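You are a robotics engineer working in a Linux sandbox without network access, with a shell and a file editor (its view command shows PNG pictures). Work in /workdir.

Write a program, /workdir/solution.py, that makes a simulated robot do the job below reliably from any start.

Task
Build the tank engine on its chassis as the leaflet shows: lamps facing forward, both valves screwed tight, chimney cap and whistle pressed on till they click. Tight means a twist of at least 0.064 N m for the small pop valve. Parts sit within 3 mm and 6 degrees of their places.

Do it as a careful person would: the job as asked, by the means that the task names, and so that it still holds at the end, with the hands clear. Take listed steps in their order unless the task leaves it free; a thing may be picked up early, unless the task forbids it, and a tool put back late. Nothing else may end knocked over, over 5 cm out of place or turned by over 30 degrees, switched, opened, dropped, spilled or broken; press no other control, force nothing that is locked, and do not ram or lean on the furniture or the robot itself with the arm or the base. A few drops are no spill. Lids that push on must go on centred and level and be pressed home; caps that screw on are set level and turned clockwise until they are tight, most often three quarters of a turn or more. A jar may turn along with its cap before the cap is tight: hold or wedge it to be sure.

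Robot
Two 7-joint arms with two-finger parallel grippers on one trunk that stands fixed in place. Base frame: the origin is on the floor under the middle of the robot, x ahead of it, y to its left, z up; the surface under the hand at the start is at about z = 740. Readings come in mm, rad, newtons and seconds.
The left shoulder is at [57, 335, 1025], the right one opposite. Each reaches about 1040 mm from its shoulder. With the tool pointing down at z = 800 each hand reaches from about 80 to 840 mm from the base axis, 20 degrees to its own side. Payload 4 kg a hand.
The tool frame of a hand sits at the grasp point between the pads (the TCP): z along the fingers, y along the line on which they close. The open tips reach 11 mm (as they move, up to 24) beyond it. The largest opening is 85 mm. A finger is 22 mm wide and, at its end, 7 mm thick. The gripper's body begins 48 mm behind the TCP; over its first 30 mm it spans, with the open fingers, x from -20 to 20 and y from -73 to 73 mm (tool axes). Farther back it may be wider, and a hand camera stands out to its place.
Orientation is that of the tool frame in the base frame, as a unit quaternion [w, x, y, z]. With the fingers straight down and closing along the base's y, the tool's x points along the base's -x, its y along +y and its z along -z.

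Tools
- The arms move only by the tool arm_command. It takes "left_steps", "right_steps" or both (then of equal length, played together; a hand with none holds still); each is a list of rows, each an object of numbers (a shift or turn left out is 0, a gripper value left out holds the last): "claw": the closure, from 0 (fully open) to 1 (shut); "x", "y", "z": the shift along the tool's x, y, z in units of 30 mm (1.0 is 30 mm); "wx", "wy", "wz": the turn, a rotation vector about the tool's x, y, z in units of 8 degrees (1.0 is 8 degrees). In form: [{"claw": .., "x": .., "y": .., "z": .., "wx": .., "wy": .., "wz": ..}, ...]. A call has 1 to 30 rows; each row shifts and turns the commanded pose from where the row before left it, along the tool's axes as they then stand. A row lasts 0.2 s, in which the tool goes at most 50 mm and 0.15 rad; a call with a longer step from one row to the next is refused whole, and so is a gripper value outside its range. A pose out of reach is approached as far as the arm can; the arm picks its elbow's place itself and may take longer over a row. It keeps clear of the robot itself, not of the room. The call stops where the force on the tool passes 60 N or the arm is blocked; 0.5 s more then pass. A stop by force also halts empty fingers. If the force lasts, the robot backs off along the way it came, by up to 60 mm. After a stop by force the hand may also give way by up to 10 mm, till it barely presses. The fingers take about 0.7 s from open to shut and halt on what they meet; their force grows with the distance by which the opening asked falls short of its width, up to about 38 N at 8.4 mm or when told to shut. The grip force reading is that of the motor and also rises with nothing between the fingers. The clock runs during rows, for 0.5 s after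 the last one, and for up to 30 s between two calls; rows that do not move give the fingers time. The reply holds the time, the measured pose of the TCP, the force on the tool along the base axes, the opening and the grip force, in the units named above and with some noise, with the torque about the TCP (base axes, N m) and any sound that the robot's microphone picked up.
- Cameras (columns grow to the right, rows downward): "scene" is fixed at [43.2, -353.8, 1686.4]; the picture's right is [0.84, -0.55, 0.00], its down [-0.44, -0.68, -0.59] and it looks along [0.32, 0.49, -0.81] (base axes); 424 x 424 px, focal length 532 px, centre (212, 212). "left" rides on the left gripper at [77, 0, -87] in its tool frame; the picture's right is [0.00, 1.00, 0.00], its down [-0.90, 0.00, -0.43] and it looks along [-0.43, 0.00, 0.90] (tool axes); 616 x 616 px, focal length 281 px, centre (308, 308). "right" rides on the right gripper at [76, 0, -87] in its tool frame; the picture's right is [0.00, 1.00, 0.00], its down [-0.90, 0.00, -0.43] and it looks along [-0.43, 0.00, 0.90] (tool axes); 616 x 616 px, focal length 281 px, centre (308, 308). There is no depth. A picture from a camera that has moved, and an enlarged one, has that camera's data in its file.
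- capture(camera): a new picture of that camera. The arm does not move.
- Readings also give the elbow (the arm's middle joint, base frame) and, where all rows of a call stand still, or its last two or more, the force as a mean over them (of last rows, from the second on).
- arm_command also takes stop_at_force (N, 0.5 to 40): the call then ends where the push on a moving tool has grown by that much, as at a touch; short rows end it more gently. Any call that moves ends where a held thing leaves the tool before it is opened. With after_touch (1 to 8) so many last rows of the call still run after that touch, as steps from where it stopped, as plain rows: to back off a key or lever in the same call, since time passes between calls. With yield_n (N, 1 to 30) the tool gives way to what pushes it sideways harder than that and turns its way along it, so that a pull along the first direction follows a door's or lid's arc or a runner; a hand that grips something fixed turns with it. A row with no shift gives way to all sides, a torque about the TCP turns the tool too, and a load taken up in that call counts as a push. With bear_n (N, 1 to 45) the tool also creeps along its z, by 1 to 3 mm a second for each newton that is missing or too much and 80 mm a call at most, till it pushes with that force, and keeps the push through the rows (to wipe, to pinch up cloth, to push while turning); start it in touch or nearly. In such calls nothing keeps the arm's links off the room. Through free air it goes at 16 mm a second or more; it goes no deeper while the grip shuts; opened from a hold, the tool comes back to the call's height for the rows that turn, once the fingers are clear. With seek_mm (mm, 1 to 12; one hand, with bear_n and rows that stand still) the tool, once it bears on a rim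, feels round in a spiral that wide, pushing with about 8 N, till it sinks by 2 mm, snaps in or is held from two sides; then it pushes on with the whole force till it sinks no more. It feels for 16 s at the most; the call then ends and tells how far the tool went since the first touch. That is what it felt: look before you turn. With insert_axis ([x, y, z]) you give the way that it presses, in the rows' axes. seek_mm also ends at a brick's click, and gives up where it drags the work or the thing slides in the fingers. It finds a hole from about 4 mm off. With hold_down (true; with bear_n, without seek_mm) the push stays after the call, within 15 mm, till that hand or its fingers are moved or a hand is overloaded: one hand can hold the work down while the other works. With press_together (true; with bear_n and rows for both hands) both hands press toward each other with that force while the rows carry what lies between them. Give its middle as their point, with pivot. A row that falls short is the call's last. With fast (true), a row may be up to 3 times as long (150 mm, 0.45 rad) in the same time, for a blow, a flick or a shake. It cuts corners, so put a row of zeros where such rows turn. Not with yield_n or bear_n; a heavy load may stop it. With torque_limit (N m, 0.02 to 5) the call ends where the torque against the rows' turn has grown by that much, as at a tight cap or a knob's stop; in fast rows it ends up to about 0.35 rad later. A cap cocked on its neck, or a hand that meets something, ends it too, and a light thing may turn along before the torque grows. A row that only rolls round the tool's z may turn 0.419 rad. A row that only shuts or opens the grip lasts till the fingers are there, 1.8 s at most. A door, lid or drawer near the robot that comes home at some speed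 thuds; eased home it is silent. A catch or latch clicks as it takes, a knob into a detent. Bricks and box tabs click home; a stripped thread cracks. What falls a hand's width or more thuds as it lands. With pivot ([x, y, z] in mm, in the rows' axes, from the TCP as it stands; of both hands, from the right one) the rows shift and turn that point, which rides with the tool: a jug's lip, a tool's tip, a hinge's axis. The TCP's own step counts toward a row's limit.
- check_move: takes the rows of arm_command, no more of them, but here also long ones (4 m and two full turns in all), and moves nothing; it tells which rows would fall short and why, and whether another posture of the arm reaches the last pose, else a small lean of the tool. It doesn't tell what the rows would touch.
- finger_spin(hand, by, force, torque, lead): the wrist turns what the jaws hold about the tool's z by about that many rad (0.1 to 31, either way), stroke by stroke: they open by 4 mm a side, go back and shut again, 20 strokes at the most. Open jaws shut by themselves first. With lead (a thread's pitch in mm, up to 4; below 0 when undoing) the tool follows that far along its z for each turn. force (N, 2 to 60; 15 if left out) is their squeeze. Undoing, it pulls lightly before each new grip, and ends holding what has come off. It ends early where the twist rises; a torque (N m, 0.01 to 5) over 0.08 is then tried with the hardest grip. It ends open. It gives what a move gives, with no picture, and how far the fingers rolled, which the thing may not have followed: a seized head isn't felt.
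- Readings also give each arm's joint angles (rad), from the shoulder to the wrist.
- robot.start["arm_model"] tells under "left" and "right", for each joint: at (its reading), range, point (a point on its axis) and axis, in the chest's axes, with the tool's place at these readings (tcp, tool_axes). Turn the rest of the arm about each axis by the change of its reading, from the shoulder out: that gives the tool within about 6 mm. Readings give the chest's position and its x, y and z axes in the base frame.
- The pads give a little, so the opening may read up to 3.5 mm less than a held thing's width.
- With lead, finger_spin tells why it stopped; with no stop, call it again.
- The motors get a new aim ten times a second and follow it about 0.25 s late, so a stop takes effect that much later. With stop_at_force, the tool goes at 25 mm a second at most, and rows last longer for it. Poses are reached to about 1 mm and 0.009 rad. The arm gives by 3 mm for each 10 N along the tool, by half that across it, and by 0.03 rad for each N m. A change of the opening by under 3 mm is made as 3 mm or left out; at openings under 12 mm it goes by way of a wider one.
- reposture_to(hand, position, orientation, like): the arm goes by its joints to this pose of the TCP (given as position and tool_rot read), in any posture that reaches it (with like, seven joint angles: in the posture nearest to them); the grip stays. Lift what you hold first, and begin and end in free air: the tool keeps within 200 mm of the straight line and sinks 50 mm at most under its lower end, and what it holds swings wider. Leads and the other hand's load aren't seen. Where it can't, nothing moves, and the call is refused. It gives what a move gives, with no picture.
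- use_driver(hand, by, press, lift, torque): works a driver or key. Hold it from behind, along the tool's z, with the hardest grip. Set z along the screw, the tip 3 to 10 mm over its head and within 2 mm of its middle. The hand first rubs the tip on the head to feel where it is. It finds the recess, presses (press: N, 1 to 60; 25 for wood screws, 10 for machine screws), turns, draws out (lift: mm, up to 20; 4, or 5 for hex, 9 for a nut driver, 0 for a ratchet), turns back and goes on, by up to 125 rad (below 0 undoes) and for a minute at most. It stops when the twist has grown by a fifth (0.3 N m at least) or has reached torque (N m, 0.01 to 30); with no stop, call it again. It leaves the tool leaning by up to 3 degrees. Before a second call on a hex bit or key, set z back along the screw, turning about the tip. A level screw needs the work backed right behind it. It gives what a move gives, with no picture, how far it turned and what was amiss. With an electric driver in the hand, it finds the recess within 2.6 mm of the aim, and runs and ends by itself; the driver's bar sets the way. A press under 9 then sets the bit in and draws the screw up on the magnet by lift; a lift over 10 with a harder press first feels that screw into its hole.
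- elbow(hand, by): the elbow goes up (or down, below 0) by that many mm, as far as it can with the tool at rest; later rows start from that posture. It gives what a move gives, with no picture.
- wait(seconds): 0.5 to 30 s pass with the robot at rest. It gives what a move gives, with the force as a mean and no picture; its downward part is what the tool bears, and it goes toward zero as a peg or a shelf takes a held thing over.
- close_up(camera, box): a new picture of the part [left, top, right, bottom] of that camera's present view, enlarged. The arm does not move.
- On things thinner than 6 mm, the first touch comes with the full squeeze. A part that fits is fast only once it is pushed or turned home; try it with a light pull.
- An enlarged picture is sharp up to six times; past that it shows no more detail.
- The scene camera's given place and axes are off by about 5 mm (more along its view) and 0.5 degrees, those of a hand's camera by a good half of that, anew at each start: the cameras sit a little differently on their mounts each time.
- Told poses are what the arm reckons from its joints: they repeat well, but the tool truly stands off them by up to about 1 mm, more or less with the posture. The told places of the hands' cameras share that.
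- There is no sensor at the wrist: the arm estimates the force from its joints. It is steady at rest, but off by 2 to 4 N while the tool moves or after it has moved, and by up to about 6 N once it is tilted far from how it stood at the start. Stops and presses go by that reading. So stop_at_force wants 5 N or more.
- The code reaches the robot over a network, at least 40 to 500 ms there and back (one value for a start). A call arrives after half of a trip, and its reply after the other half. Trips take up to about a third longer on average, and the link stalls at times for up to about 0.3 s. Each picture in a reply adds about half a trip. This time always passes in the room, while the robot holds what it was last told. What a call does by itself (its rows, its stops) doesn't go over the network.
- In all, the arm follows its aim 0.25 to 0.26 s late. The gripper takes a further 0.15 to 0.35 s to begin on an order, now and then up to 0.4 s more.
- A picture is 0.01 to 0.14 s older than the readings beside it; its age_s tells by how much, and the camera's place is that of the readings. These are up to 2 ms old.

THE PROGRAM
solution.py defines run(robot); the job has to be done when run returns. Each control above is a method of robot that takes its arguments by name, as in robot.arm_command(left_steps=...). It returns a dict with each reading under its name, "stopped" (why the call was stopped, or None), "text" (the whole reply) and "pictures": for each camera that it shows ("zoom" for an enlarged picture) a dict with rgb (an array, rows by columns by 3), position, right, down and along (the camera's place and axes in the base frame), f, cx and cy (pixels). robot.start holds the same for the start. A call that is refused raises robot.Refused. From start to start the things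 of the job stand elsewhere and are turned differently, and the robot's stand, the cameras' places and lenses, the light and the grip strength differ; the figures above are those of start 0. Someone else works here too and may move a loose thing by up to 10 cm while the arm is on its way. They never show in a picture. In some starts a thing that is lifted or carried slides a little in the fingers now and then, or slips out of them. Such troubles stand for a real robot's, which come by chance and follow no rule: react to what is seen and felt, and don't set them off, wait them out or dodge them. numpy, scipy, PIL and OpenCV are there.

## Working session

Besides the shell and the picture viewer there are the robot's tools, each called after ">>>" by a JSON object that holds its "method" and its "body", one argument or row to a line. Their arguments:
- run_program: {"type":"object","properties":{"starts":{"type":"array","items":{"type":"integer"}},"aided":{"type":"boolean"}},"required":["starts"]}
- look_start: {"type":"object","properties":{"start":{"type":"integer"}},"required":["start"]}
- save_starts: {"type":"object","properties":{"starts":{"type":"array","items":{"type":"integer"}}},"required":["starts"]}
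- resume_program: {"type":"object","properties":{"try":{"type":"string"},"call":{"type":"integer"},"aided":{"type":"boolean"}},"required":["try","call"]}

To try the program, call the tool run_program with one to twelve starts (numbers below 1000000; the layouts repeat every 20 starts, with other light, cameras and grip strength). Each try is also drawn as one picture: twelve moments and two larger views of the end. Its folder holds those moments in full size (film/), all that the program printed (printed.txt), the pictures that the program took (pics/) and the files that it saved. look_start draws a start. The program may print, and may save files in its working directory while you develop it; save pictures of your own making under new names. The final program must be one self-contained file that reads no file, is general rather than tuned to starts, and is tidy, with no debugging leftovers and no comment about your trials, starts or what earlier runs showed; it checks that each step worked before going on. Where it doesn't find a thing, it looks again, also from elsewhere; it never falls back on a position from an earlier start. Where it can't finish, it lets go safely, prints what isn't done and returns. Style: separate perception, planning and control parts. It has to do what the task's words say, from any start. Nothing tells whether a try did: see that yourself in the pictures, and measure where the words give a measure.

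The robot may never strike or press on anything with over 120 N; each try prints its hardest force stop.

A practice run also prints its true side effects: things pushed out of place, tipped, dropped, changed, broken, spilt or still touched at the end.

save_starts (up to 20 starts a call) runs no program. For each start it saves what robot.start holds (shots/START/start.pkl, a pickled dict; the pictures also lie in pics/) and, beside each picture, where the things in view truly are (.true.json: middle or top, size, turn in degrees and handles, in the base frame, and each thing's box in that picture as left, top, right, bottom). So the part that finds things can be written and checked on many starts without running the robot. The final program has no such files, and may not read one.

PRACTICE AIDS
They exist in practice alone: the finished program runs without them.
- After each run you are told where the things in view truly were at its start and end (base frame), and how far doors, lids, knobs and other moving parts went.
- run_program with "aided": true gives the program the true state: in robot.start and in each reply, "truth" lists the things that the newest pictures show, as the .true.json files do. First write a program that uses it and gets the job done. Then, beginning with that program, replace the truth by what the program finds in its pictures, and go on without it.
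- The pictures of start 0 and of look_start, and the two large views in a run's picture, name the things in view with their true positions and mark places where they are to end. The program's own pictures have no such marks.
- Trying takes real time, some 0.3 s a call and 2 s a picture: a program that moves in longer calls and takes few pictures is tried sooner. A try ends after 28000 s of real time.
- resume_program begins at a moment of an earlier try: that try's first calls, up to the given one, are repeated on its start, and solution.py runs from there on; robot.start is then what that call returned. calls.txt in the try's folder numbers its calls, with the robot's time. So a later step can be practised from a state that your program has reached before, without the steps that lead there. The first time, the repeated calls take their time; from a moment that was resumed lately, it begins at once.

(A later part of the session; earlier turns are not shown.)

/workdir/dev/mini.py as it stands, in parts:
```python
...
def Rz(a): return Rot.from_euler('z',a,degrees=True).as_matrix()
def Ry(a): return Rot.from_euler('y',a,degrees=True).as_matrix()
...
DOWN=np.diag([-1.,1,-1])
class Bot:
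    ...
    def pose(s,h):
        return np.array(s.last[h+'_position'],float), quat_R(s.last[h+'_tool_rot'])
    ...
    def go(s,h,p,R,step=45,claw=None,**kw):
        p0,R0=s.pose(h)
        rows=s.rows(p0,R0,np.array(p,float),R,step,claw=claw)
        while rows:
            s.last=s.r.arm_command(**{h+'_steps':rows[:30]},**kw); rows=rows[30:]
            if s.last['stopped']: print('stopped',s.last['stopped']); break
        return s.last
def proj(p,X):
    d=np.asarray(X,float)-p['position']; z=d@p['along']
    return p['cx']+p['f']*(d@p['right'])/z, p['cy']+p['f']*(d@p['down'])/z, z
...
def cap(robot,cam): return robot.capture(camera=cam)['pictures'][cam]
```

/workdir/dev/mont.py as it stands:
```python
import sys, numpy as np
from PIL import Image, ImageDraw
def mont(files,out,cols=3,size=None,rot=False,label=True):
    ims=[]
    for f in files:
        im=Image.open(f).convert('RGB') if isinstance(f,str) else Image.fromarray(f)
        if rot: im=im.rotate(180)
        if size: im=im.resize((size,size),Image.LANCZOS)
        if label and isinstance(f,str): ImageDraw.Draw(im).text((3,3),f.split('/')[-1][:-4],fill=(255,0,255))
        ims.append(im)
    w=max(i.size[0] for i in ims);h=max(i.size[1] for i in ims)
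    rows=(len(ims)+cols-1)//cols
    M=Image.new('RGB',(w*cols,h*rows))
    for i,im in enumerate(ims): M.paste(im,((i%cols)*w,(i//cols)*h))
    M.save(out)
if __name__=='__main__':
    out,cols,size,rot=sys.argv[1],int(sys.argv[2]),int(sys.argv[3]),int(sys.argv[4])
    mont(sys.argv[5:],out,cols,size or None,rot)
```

```bash
cd /workdir; cat > dev/data.py <<'EOF'
import json, glob, numpy as np
from PIL import Image
def load(path):
    path=path.replace('.png','').replace('.json','')
    d=json.load(open(path+'.json'))
    p={k:(np.array(v,float) if isinstance(v,list) else v) for k,v in d.items()}
    p['rgb']=np.array(Image.open(path+'.png').convert('RGB')); p['path']=path
    return p
def rundir(i): return f'runs/005_start{i}' if i<10 else f'runs/006_start{i}'
def pics(d): return [load(f) for f in sorted(glob.glob(d+'/pics/*.png'))]
def truth(i):
    d={}
    for c in ['scene','left','right']:
        for t in json.load(open(f'shots/{i}/pics/000_{c}.true.json'))['things']:
            d[(t['name'],tuple(t['centre']))]=t
    return list(d.values())
def ortho(p,x0,x1,y0,y1,z,s):
    import cv2
    xs=np.arange(x1,x0,-s); ys=np.arange(y1,y0,-s)
    X,Y=np.meshgrid(xs,ys,indexing='ij'); D=np.stack([X,Y,np.full_like(X,z)],-1)-p['position']
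    w=D@p['along']; u=p['cx']+p['f']*(D@p['right'])/w-.5; v=p['cy']+p['f']*(D@p['down'])/w-.5
    return cv2.remap(p['rgb'],u.astype('f4'),v.astype('f4'),cv2.INTER_LINEAR)
EOF
cat runs/005_start3/pics/004_zoom.json; python3 -c "
import sys; sys.path.insert(0,'dev')
from data import *; from mont import mont
ims=[]
for i in range(20):
    P=pics(rundir(i)); ch=[t for t in truth(i) if t['name']=='engine chassis'][0]['centre']
    k=4 if ch[0]<440 else 6
    ims.append(ortho(P[k-1],ch[0]-200.,ch[0]+230,ch[1]-470.,ch[1]+0,749,1.) if 0 else P[k]['rgb'][::-1,::-1])
mont(ims[:9],'view/a.png',3); mont(ims[9:18],'view/b.png',3); mont(ims[18:],'view/c.png',2)
"; grep -h roof view/truth.txt; grep -hv -E '^[0-9]' view/truth.txt | awk '{print $1,$2}' | sort | uniq -c
```

```text
{"position": [323.4, -49.3, 1086.8], "right": [-0.0007, 1.0, -0.0005], "down": [0.902, 0.0008, 0.4319], "along": [0.4319, -0.0003, -0.902], "f": 481.6, "cx": 308.0, "cy": 527.0, "age_s": 0.028}     cab roof (618.0, -184.0, 763.0) [60.0, 114.0, 29.0] -126.0 10 [738.0, 788.0] 
     20 brass dome
      1 cab roof
      1 chimney (263.0,
      1 chimney (320.0,
      1 chimney (323.0,
      1 chimney (372.0,
      1 chimney (374.0,
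      1 chimney (412.0,
      1 chimney (419.0,
      1 chimney (422.0,
      1 chimney (461.0,
      1 chimney (462.0,
      1 chimney (468.0,
      1 chimney (473.0,
      1 chimney (488.0,
      1 chimney (510.0,
      1 chimney (538.0,
      1 chimney (573.0,
      1 chimney (601.0,
      1 chimney (609.0,
      1 chimney (631.0,
      1 chimney (674.0,
     20 coal bunker
     20 coal load
     20 engine boiler
     20 engine cab
     20 engine chassis
     40 engine headlamp
     39 filler lid
     40 side tank
     40 small sandbox
      1 smokebox (269.0,
      1 smokebox (392.0,
      1 smokebox (398.0,
      1 smokebox (478.0,
      1 smokebox (484.0,
      3 smokebox (520.0,
      1 smokebox (526.0,
      1 smokebox (538.0,
      1 smokebox (547.0,
      1 smokebox (555.0,
      1 smokebox (570.0,
      1 smokebox (579.0,
      1 smokebox (589.0,
      1 smokebox (599.0,
      1 smokebox (604.0,
      1 smokebox (605.0,
      1 smokebox (626.0,
      1 smokebox (688.0,
```

View /workdir/view/a.png

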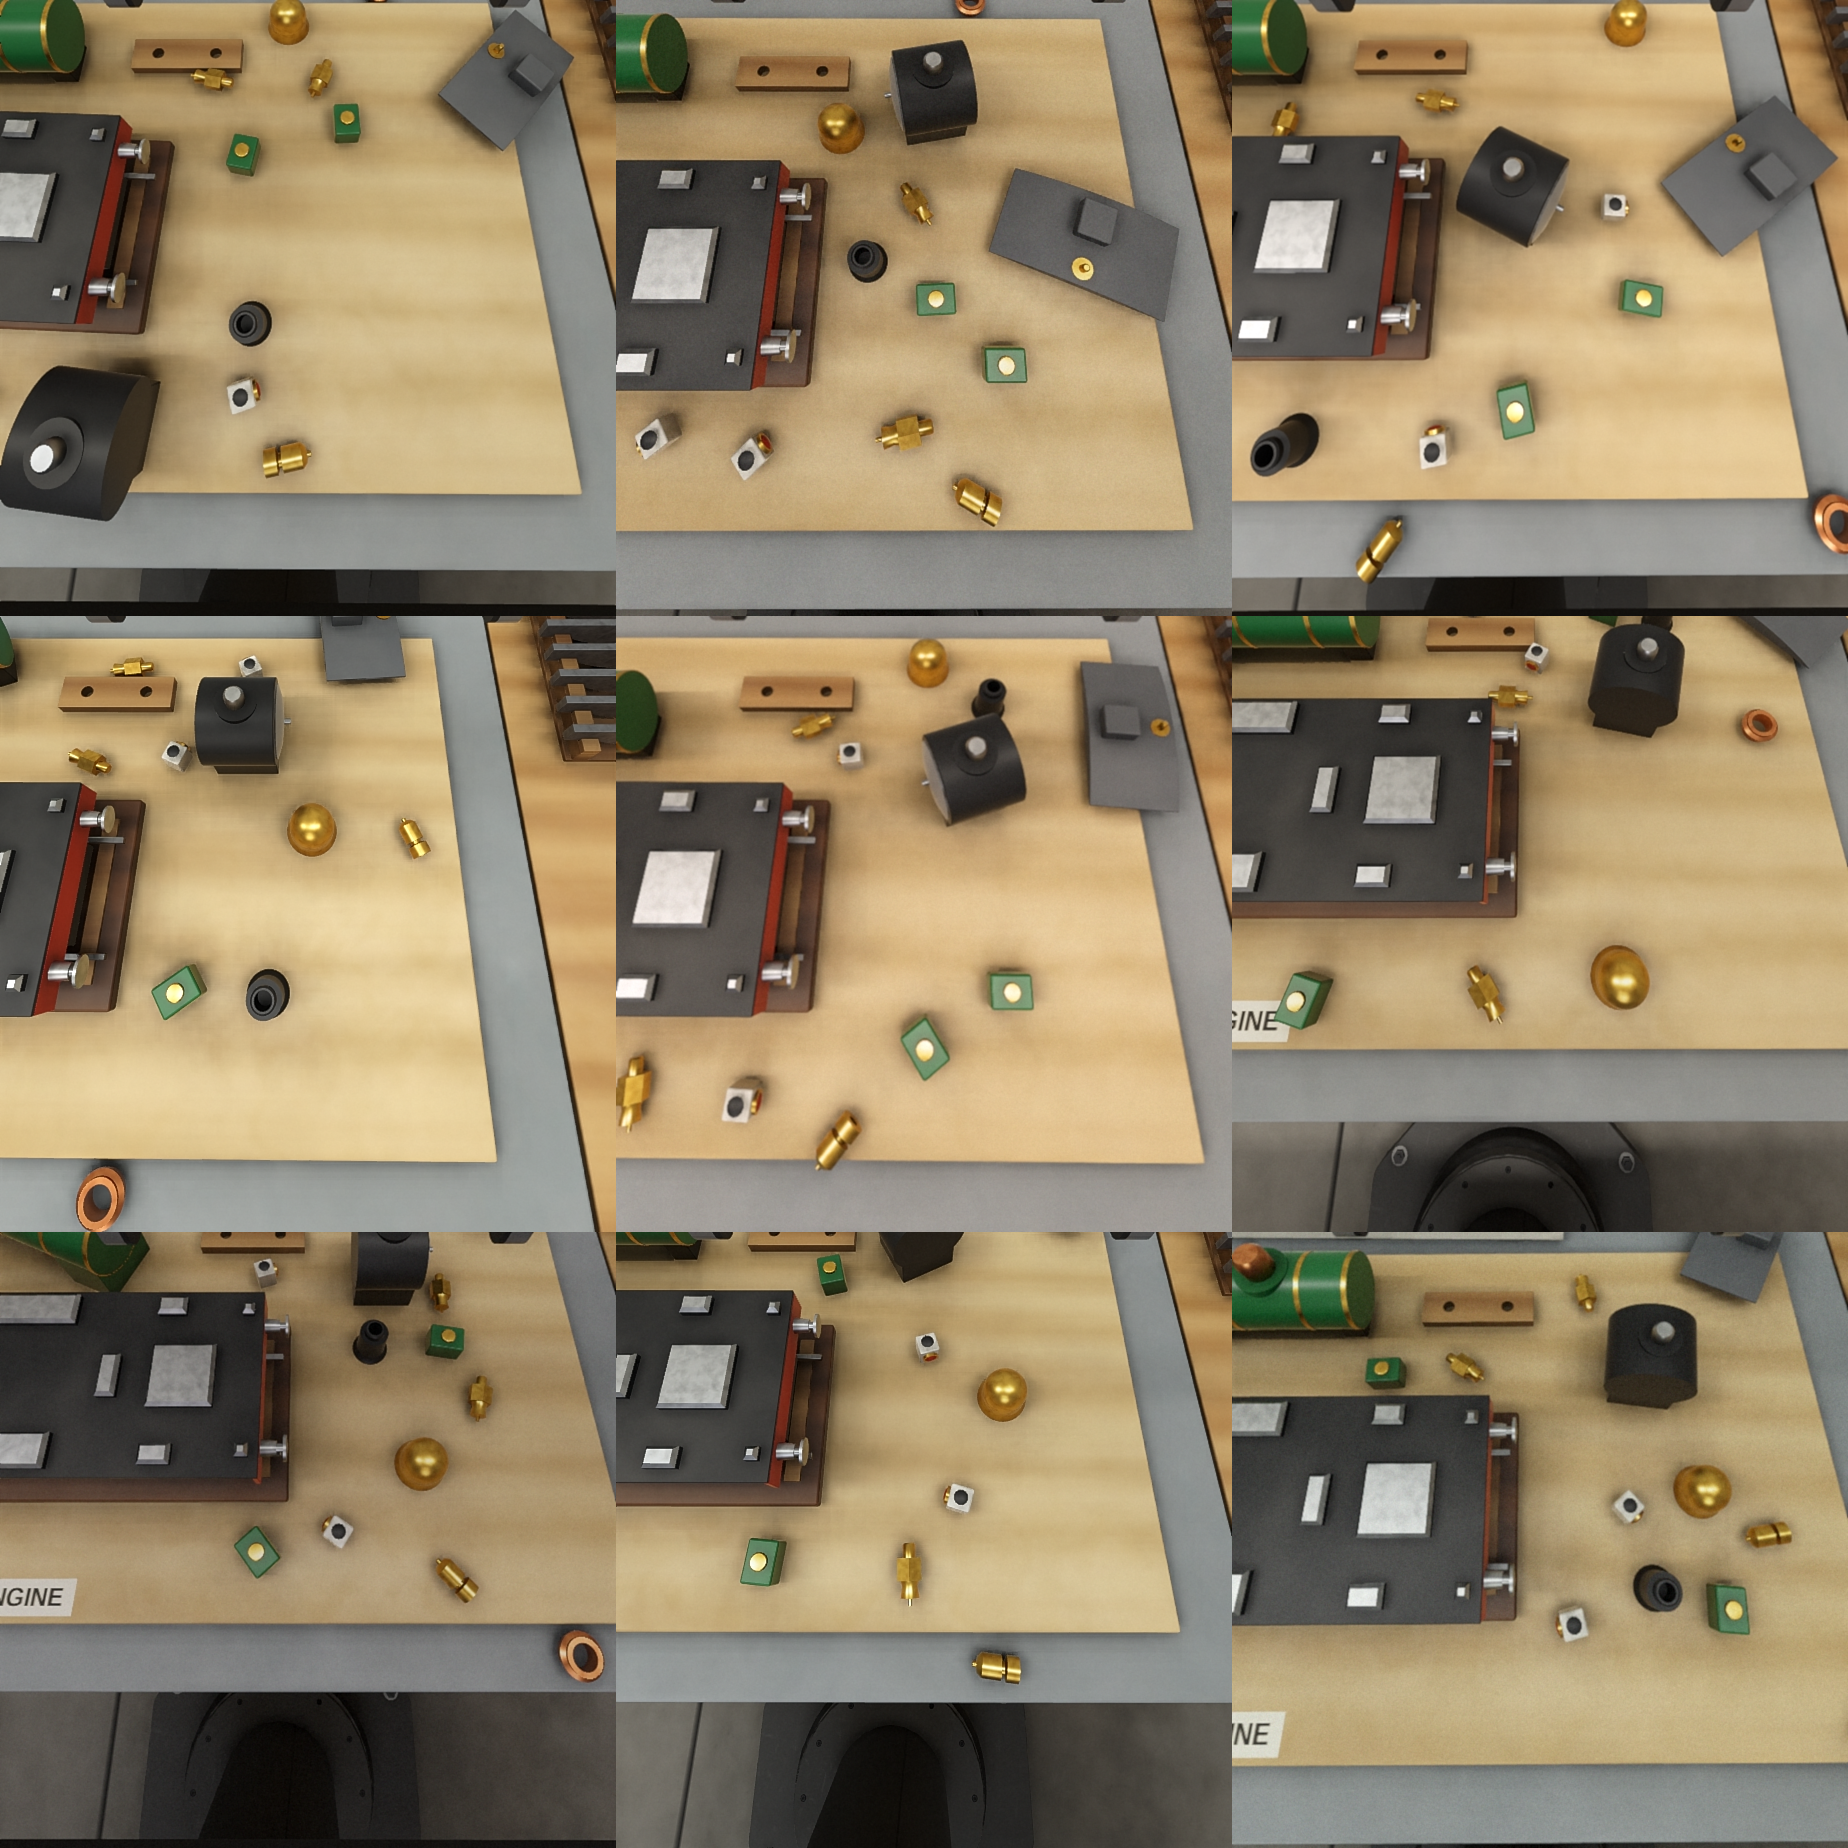

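View /workdir/view/b.png

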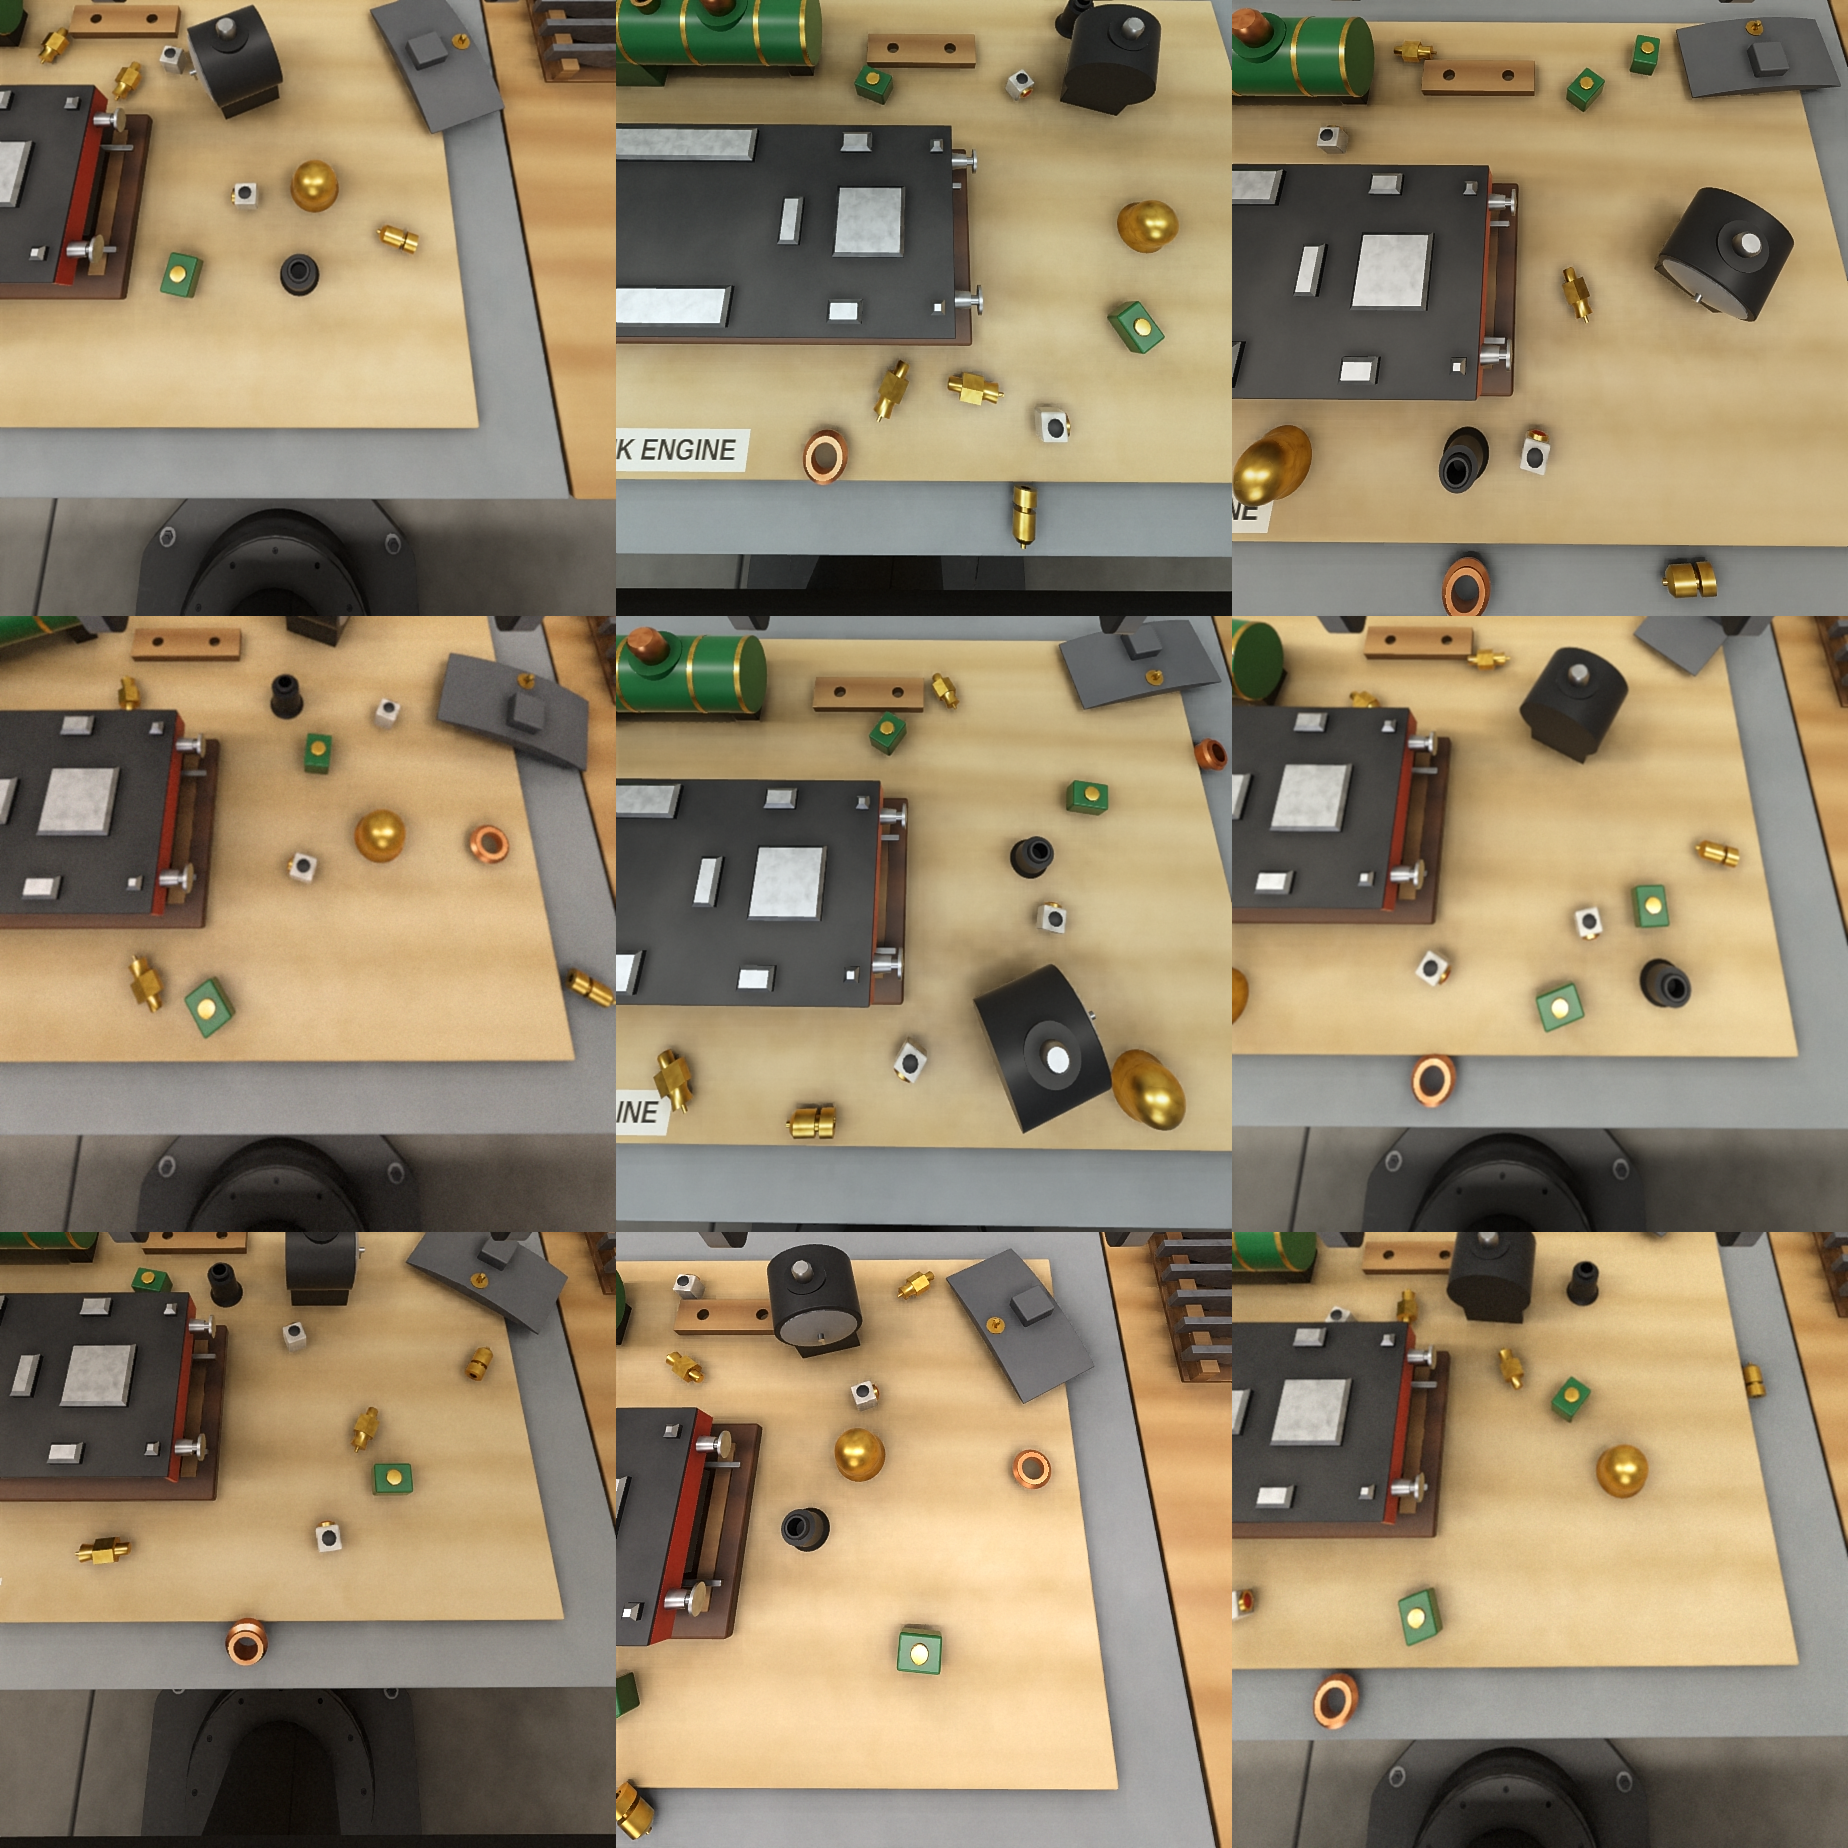

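```bash
cd /workdir
cat dev/mini.py > solution.py; cat >> solution.py <<'EOF'
def run(robot):
    b=Bot(robot)
    seen={}
    def zz(h,p,X,rad):
        u,v,z=proj(p,X); hh=max(51.5,rad*p['f']/z); N=616
        u=min(max(u,hh),N-hh); v=min(max(v,hh),N-hh)
        r=robot.close_up(camera=h,box=[int(u-hh),int(v-hh),int(u-hh)+int(2*hh),int(v-hh)+int(2*hh)])
        for t in r['truth']: seen[(t['name'],tuple(t['centre']))]=t
    def view(h,X,yaw,tilt,d=120,back=0):
        R=Rz(yaw)@Ry(tilt)@DOWN
        X=np.array(X,float)
        p=X-R@np.array([40.-back,0,d])
        b.go(h,p,R); return cap(robot,h)
    b.go('left',[420,560,1020],DOWN)
    small=[([483,28,755],25),([483,-60,755],25),([575,-112,745],20),([495,-195,760],70),([540,-31,763],25),([427,-2,759],22),([510,50,755],50)]
    for yaw,tilt in [(0,0),(90,0),(-90,0),(0,-20),(60,-25),(-70,-25)]:
        p=view('right',[500,-80,755],yaw,tilt,170)
        for X,r in small: zz('right',p,X,r)
    small=[([247,-35,755],25),([283,-10,758],20),([320,-12,767],30),([269,65,792],60)]
    for yaw,tilt in [(0,0),(90,0),(-90,0),(60,-25),(-70,-25),(0,25)]:
        p=view('right',[290,0,755],yaw,tilt,170)
        for X,r in small: zz('right',p,X,r)
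    for yaw in [0,90,-90]:
        p=view('right',[382,120,825],yaw,0,130)
        for X,r in [([380,110,825],70),([382,220,825],80)]: zz('right',p,X,r)
    b.go('right',[450,-300,1020],DOWN)
    for yaw in [0,-90,-180,90]:
        if yaw==90: b.go('left',b.pose('left')[0],Rz(-90)@DOWN);b.go('left',b.pose('left')[0],DOWN)
        p=view('left',[382,250,825],yaw,0,150)
        for X,r in [([380,120,825],70),([382,240,825],80),([386,360,825],80),([505,206,800],100)]: zz('left',p,X,r)
    for yaw,tilt in [(90,0),(0,0),(-90,0),(-90,-25),(0,20)]:
        p=view('left',[430,480,780],yaw,tilt,200)
        for X,r in [([281,507,755],20),([348,500,772],80),([442,512,758],60),([520,525,774],70),([521,378,793],80)]: zz('left',p,X,r)
    for t in seen.values(): print(t)
    # gripper seen from the other hand
    b.go('left',[500,120,1000],DOWN)
    R=Rz(90)@Ry(-64.5)@DOWN
    b.go('right',[500,-200,1100],Rz(90)@DOWN)
    b.go('right',[500,-130,1130],R); p=cap(robot,'right'); print(b.last['text'])
    zz('right',p,[500,120,1080],150); zz('right',p,[500,120,1000],40)
    b.go('left',[500,120,1000],Rz(90)@DOWN);p=cap(robot,'right'); print(b.last['text'])
    zz('right',p,[500,120,1080],150); zz('right',p,[500,120,1020],80)
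    for c in [0.25,0.5,0.75,1.0]:
        r=robot.arm_command(left_steps=[dict(claw=c)]); print(c,r['left_finger_gap'],r['left_grasp_force'],r['time_s'])
        zz('right',p,[500,120,1020],80); cap(robot,'left')
EOF
```

```text
(no output)
```

>>> {"method": "run_program", "body": {
  "starts": [0],
  "aided": true
}}

```text
start 0: the program ran to its end; ended at 195 s after 187 calls; force stops 0; side effects: none; picture: runs/007_start0/film.png
truly, at the start (base frame, mm): engine chassis middle [382.0, 237.0, 789.0], turned -92.0 degrees; side tank middle [318.0, 500.0, 772.0], turned -90.0 degrees; filler lid middle [281.0, 507.0, 755.0], turned 27.0 degrees; small sandbox middle [451.0, -75.0, 759.0], turned -178.0 degrees; engine headlamp middle [283.0, -10.0, 758.0], turned -73.0 degrees; side tank middle [378.0, 500.0, 772.0], turned -90.0 degrees; filler lid middle [261.0, 438.0, 755.0], turned -39.0 degrees; small sandbox middle [427.0, -2.0, 759.0], turned 169.0 degrees; engine headlamp middle [277.0, 148.0, 758.0], turned -118.0 degrees; smokebox middle [269.0, 65.0, 792.0], turned 84.0 degrees; engine boiler middle [505.0, 206.0, 795.0], turned -90.0 degrees; chimney middle [320.0, -12.0, 767.0], turned -54.0 degrees; brass dome cover middle [540.0, -31.0, 763.0], turned 34.0 degrees; coal bunker middle [520.0, 525.0, 774.0], turned 0.0 degrees; coal load middle [442.0, 512.0, 758.0], turned 0.0 degrees; engine cab middle [521.0, 378.0, 793.0], turned 0.0 degrees
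truly, at the end (base frame, mm): engine chassis middle [382.0, 237.0, 789.0], turned -92.0 degrees; side tank middle [318.0, 500.0, 772.0], turned -90.0 degrees; filler lid middle [281.0, 507.0, 755.0], turned 27.0 degrees; small sandbox middle [451.0, -75.0, 759.0], turned -178.0 degrees; engine headlamp middle [283.0, -10.0, 758.0], turned -73.0 degrees; side tank middle [378.0, 500.0, 772.0], turned -90.0 degrees; filler lid middle [261.0, 438.0, 755.0], turned -39.0 degrees; small sandbox middle [427.0, -2.0, 759.0], turned 169.0 degrees; engine headlamp middle [277.0, 148.0, 758.0], turned -118.0 degrees; smokebox middle [269.0, 65.0, 792.0], turned 84.0 degrees; engine boiler middle [505.0, 206.0, 795.0], turned -90.0 degrees; chimney middle [320.0, -12.0, 767.0], turned -54.0 degrees; brass dome cover middle [540.0, -31.0, 763.0], turned 34.0 degrees; coal bunker middle [520.0, 525.0, 774.0], turned 0.0 degrees; coal load middle [442.0, 512.0, 758.0], turned 0.0 degrees; engine cab middle [521.0, 378.0, 793.0], turned 0.0 degrees
 841.0]}
{'name': 'chimney', 'centre': [320.0, -12.0, 767.0], 'size': [20.0, 20.0, 36.0], 'yaw': -54.0, 'tilt': 0, 'foot_top_z': [749.0, 785.0]}
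{'name': 'brass dome cover', 'centre': [540.0, -31.0, 763.0], 'size': [29.0, 29.0, 29.0], 'yaw': 34.0, 'tilt': 0, 'foot_top_z': [749.0, 778.0]}
{'name': 'coal bunker', 'centre': [520.0, 525.0, 774.0], 'size': [44.0, 108.0, 50.0], 'yaw': 0.0, 'tilt': 0, 'foot_top_z': [749.0, 799.0]}
{'name': 'coal load', 'centre': [442.0, 512.0, 758.0], 'size': [37.0, 101.0, 19.0], 'yaw': 0.0, 'tilt': 0, 'foot_top_z': [749.0, 768.0]}
{'name': 'engine cab', 'centre': [521.0, 378.0, 793.0], 'size': [56.0, 108.0, 88.0], 'yaw': 0.0, 'tilt': 0, 'foot_top_z': [749.0, 837.0]}
time_s: 177.4
left_position: [499.1, 120.3, 999.0]
left_tool_rot: [0.002, 0.003, 1.0, 0.0]
left_wrist_force: [-0.2, -2.0, 0.2]
left_moment: [0.4, 0.07, 0.18]
left_finger_gap: 85.1
left_grasp_force: 0.0
left_joint angles: [-0.209, 0.862, -1.414, 1.389, 0.85, 1.569, 2.026]
left_elbow: [365.9, 406.0, 1304.1]
right_position: [491.0, -172.4, 1106.6]
right_tool_rot: [0.221, -0.593, 0.743, 0.216]
right_wrist_force: [2.1, -1.8, -0.7]
right_moment: [0.35, 0.04, 0.18]
right_finger_gap: 85.1
right_grasp_force: 0.1
right_joint angles: [-0.342, 1.463, -2.686, 1.552, 1.337, 2.051, 3.061]
right_elbow: [448.0, -486.0, 1072.9]
right hand out of reach, approached as far as the arm can: row 6 (row 6: joint 6, 7 at its end (1 is at the shoulder); short by 13.0 mm and 0.14 rad)
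right joints allow a turn about the tool's z of: [6.283, 0.0]
chest position: [0.1, 0.1, 1024.9]
chest axes: [[1.0, 0.0, 0.0], [0.0, 1.0, 0.0], [0.0, 0.0, 1.0]]
time_s: 182.4
left_position: [500.0, 120.4, 1000.4]
left_tool_rot: [-0.001, 0.71, -0.704, 0.0]
left_wrist_force: [0.2, -0.5, 0.1]
left_moment: [0.26, 0.19, -0.04]
left_finger_gap: 85.1
left_grasp_force: 0.0
left_joint angles: [-0.12, 0.67, -1.042, 1.384, 0.578, 1.407, 0.648]
left_elbow: [314.0, 369.0, 1357.9]
right_position: [491.1, -172.6, 1106.7]
right_tool_rot: [0.22, -0.593, 0.744, 0.216]
right_wrist_force: [1.3, -1.9, -0.1]
right_moment: [0.41, 0.06, 0.07]
right_finger_gap: 85.1
right_grasp_force: 0.0
right_joint angles: [-0.342, 1.461, -2.684, 1.55, 1.335, 2.051, 3.061]
right_elbow: [447.9, -487.1, 1072.9]
left joints allow a turn about the tool's z of: [2.793, -4.189]
chest position: [0.2, 0.1, 1024.9]
chest axes: [[1.0, -0.0001, 0.0], [0.0001, 1.0, 0.0], [0.0, 0.0, 1.0]]
0.25 64.4 0.1 185.6
0.5 42.3 0.1 188.2
0.75 21.2 0.1 191.0
1.0 0.0 28.0 193.7
```

```bash
cd /workdir; grep -E "^\{|^[01]\.|_position|tool_rot|stopped" runs/007_start0/printed.txt | grep -v -E "tank|lid|lamp|sandbox|chassis|boiler|coal|'chimney'|dome|engine cab|smokebox"; f=(runs/007_start0/pics/*.png); echo ${#f[@]};  python3 dev/mont.py view/a.png 4 462 1 ${f[@]: -14:12}
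```

```text
left_position: [499.1, 120.3, 999.0]
left_tool_rot: [0.002, 0.003, 1.0, 0.0]
right_position: [491.0, -172.4, 1106.6]
right_tool_rot: [0.221, -0.593, 0.743, 0.216]
left_position: [500.0, 120.4, 1000.4]
left_tool_rot: [-0.001, 0.71, -0.704, 0.0]
right_position: [491.1, -172.6, 1106.7]
right_tool_rot: [0.22, -0.593, 0.744, 0.216]
0.25 64.4 0.1 185.6
0.5 42.3 0.1 188.2
0.75 21.2 0.1 191.0
1.0 0.0 28.0 193.7
154
```

View /workdir/view/a.png

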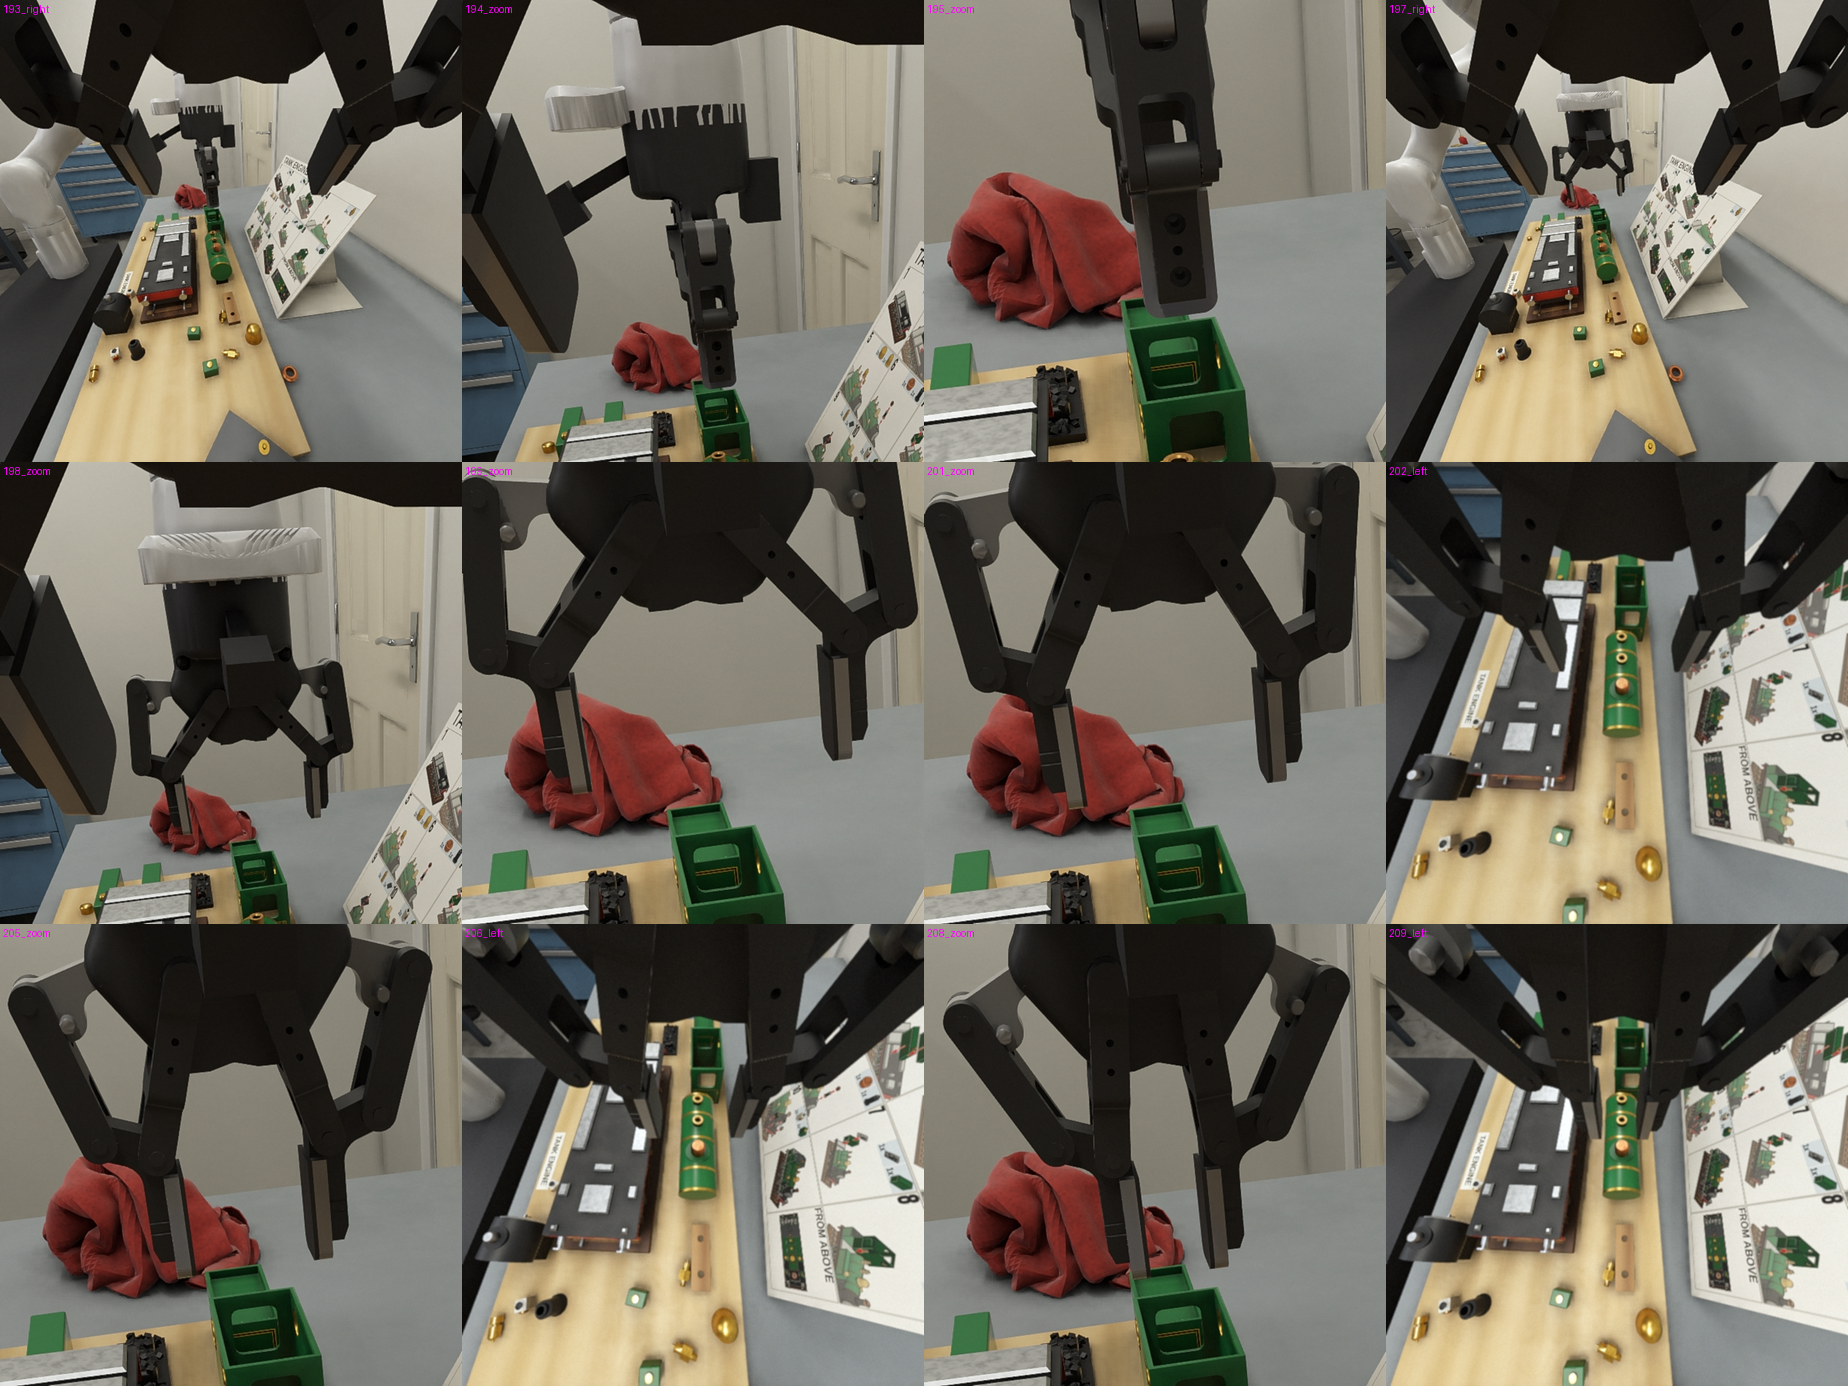

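```bash
cd /workdir
cat > dev/grid.py <<'EOF'
import sys; sys.path.insert(0,'dev')
from data import *
import cv2
def plane(p,O,ax,ay,xr,yr,s,step=10):
    O,ax,ay=map(lambda a:np.array(a,float),(O,ax,ay))
    xs=np.arange(xr[0],xr[1],s); ys=np.arange(yr[1],yr[0],-s)
    X,Y=np.meshgrid(xs,ys); D=O+X[...,None]*ax+Y[...,None]*ay-p['position']
    w=D@p['along']; u=p['cx']+p['f']*(D@p['right'])/w-.5; v=p['cy']+p['f']*(D@p['down'])/w-.5
    im=cv2.remap(p['rgb'],u.astype('f4'),v.astype('f4'),cv2.INTER_CUBIC)
    ov=im.copy()
    for x in np.arange(np.ceil(xr[0]/step)*step,xr[1],step):
        i=int(round((x-xr[0])/s)); cv2.line(ov,(i,0),(i,im.shape[0]),(0,255,255),1); cv2.putText(im,str(int(x)),(i+1,10),0,0.33,(255,0,255)); cv2.putText(ov,str(int(x)),(i+1,10),0,0.33,(255,0,255))
    for y in np.arange(np.ceil(yr[0]/step)*step,yr[1],step):
        i=int(round((yr[1]-y)/s)); cv2.line(ov,(0,i),(im.shape[1],i),(0,255,255),1); cv2.putText(im,str(int(y)),(1,i-1),0,0.33,(255,0,255)); cv2.putText(ov,str(int(y)),(1,i-1),0,0.33,(255,0,255))
    return cv2.addWeighted(im,0.7,ov,0.3,0)
EOF
python3 -c "
import sys; sys.path.insert(0,'dev')
from grid import *
P=pics('runs/007_start0')
for i,p in enumerate(P):
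    if not p['path'].endswith('zoom'): print(i,p['path'][-9:],p['position'],p['along'].round(2))
" | head -40
python3 -c "
import sys; sys.path.insert(0,'dev')
from grid import *
P=pics(rundir(1)); a=np.radians(-90); ax=[np.cos(a),np.sin(a),0]; ay=[-np.sin(a),np.cos(a),0]
ims=[plane(P[-3],[465,200,829],ax,ay,(-195,195),(-68,68),0.22)]
Image.fromarray(np.vstack(ims)).save('view/a.png')
"
```

```text
0 /000_left [ 380.4  293.9 1120.4] [ 0.43  0.   -0.9 ]
1 000_right [ 455.9 -109.8 1107.6] [ 0.43  0.   -0.9 ]
2 000_scene [  43.2 -353.8 1686.4] [ 0.32  0.49 -0.81]
3 003_right [ 464.1  -78.7 1011.7] [ 0.43  0.   -0.9 ]
11 014_right [ 489.1 -119.7 1010.8] [ 0.08  0.43 -0.9 ]
19 024_right [ 501.3  -41.5 1011.1] [-0.   -0.44 -0.9 ]
27 034_right [378.  -80.5 983.8] [ 0.71  0.01 -0.7 ]
35 044_right [ 428.8 -200.9  973. ] [ 0.39  0.67 -0.64]
43 054_right [452.3  54.2 972.6] [ 0.26 -0.72 -0.64]
51 064_right [ 254.1   -1.4 1013.3] [ 0.43  0.01 -0.9 ]
56 071_right [ 291.2  -35.2 1011.8] [-0.    0.43 -0.9 ]
61 078_right [ 290.    37.4 1011.5] [ 0.   -0.43 -0.9 ]
66 085_right [ 220.5 -121.7  972.6] [ 0.39  0.67 -0.63]
71 092_right [242.6 133.6 972.8] [ 0.26 -0.72 -0.64]
76 099_right [3.658e+02 6.000e-01 1.004e+03] [ 0.01  0.   -1.  ]
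81 105_right [ 346.6  122.4 1040.9] [ 0.43 -0.   -0.9 ]
84 110_right [ 383.2   84.  1041.3] [ 0.    0.43 -0.9 ]
87 116_right [ 383.5  156.4 1041.4] [-0.   -0.43 -0.9 ]
90 /122_left [ 345.1  249.9 1061.4] [ 0.43 -0.   -0.9 ]
95 /129_left [ 381.   288.  1061.9] [ 0.   -0.43 -0.9 ]
100 /135_left [ 386.1  289.8 1060.8] [-0.05 -0.43 -0.9 ]
105 /145_left [ 382.9  212.4 1061.6] [-0.01  0.43 -0.9 ]
110 /151_left [ 430.7  441.3 1066.3] [ 0.    0.43 -0.9 ]
116 /159_left [ 393.9  481.4 1066.1] [ 0.43 -0.   -0.9 ]
122 /167_left [ 395.   513.7 1065.7] [ 0.3 -0.3 -0.9]
128 /175_left [ 393.5  513.8 1065.2] [ 0.31 -0.31 -0.9 ]
134 /182_left [ 493.6  479.5 1061.7] [ 0.09 -0.01 -1.  ]
140 193_right [ 470.1 -282.3 1131.8] [ 0.15  0.87 -0.48]
143 197_right [ 470.  -282.3 1132.2] [ 0.15  0.86 -0.48]
147 /202_left [ 500.8   42.5 1086.9] [-0.    0.43 -0.9 ]
149 /206_left [ 500.8   42.5 1086.9] [-0.    0.43 -0.9 ]
151 /209_left [ 500.9   42.5 1086.9] [-0.    0.43 -0.9 ]
153 /212_left [ 500.9   42.5 1086.9] [-0.    0.43 -0.9 ]
```

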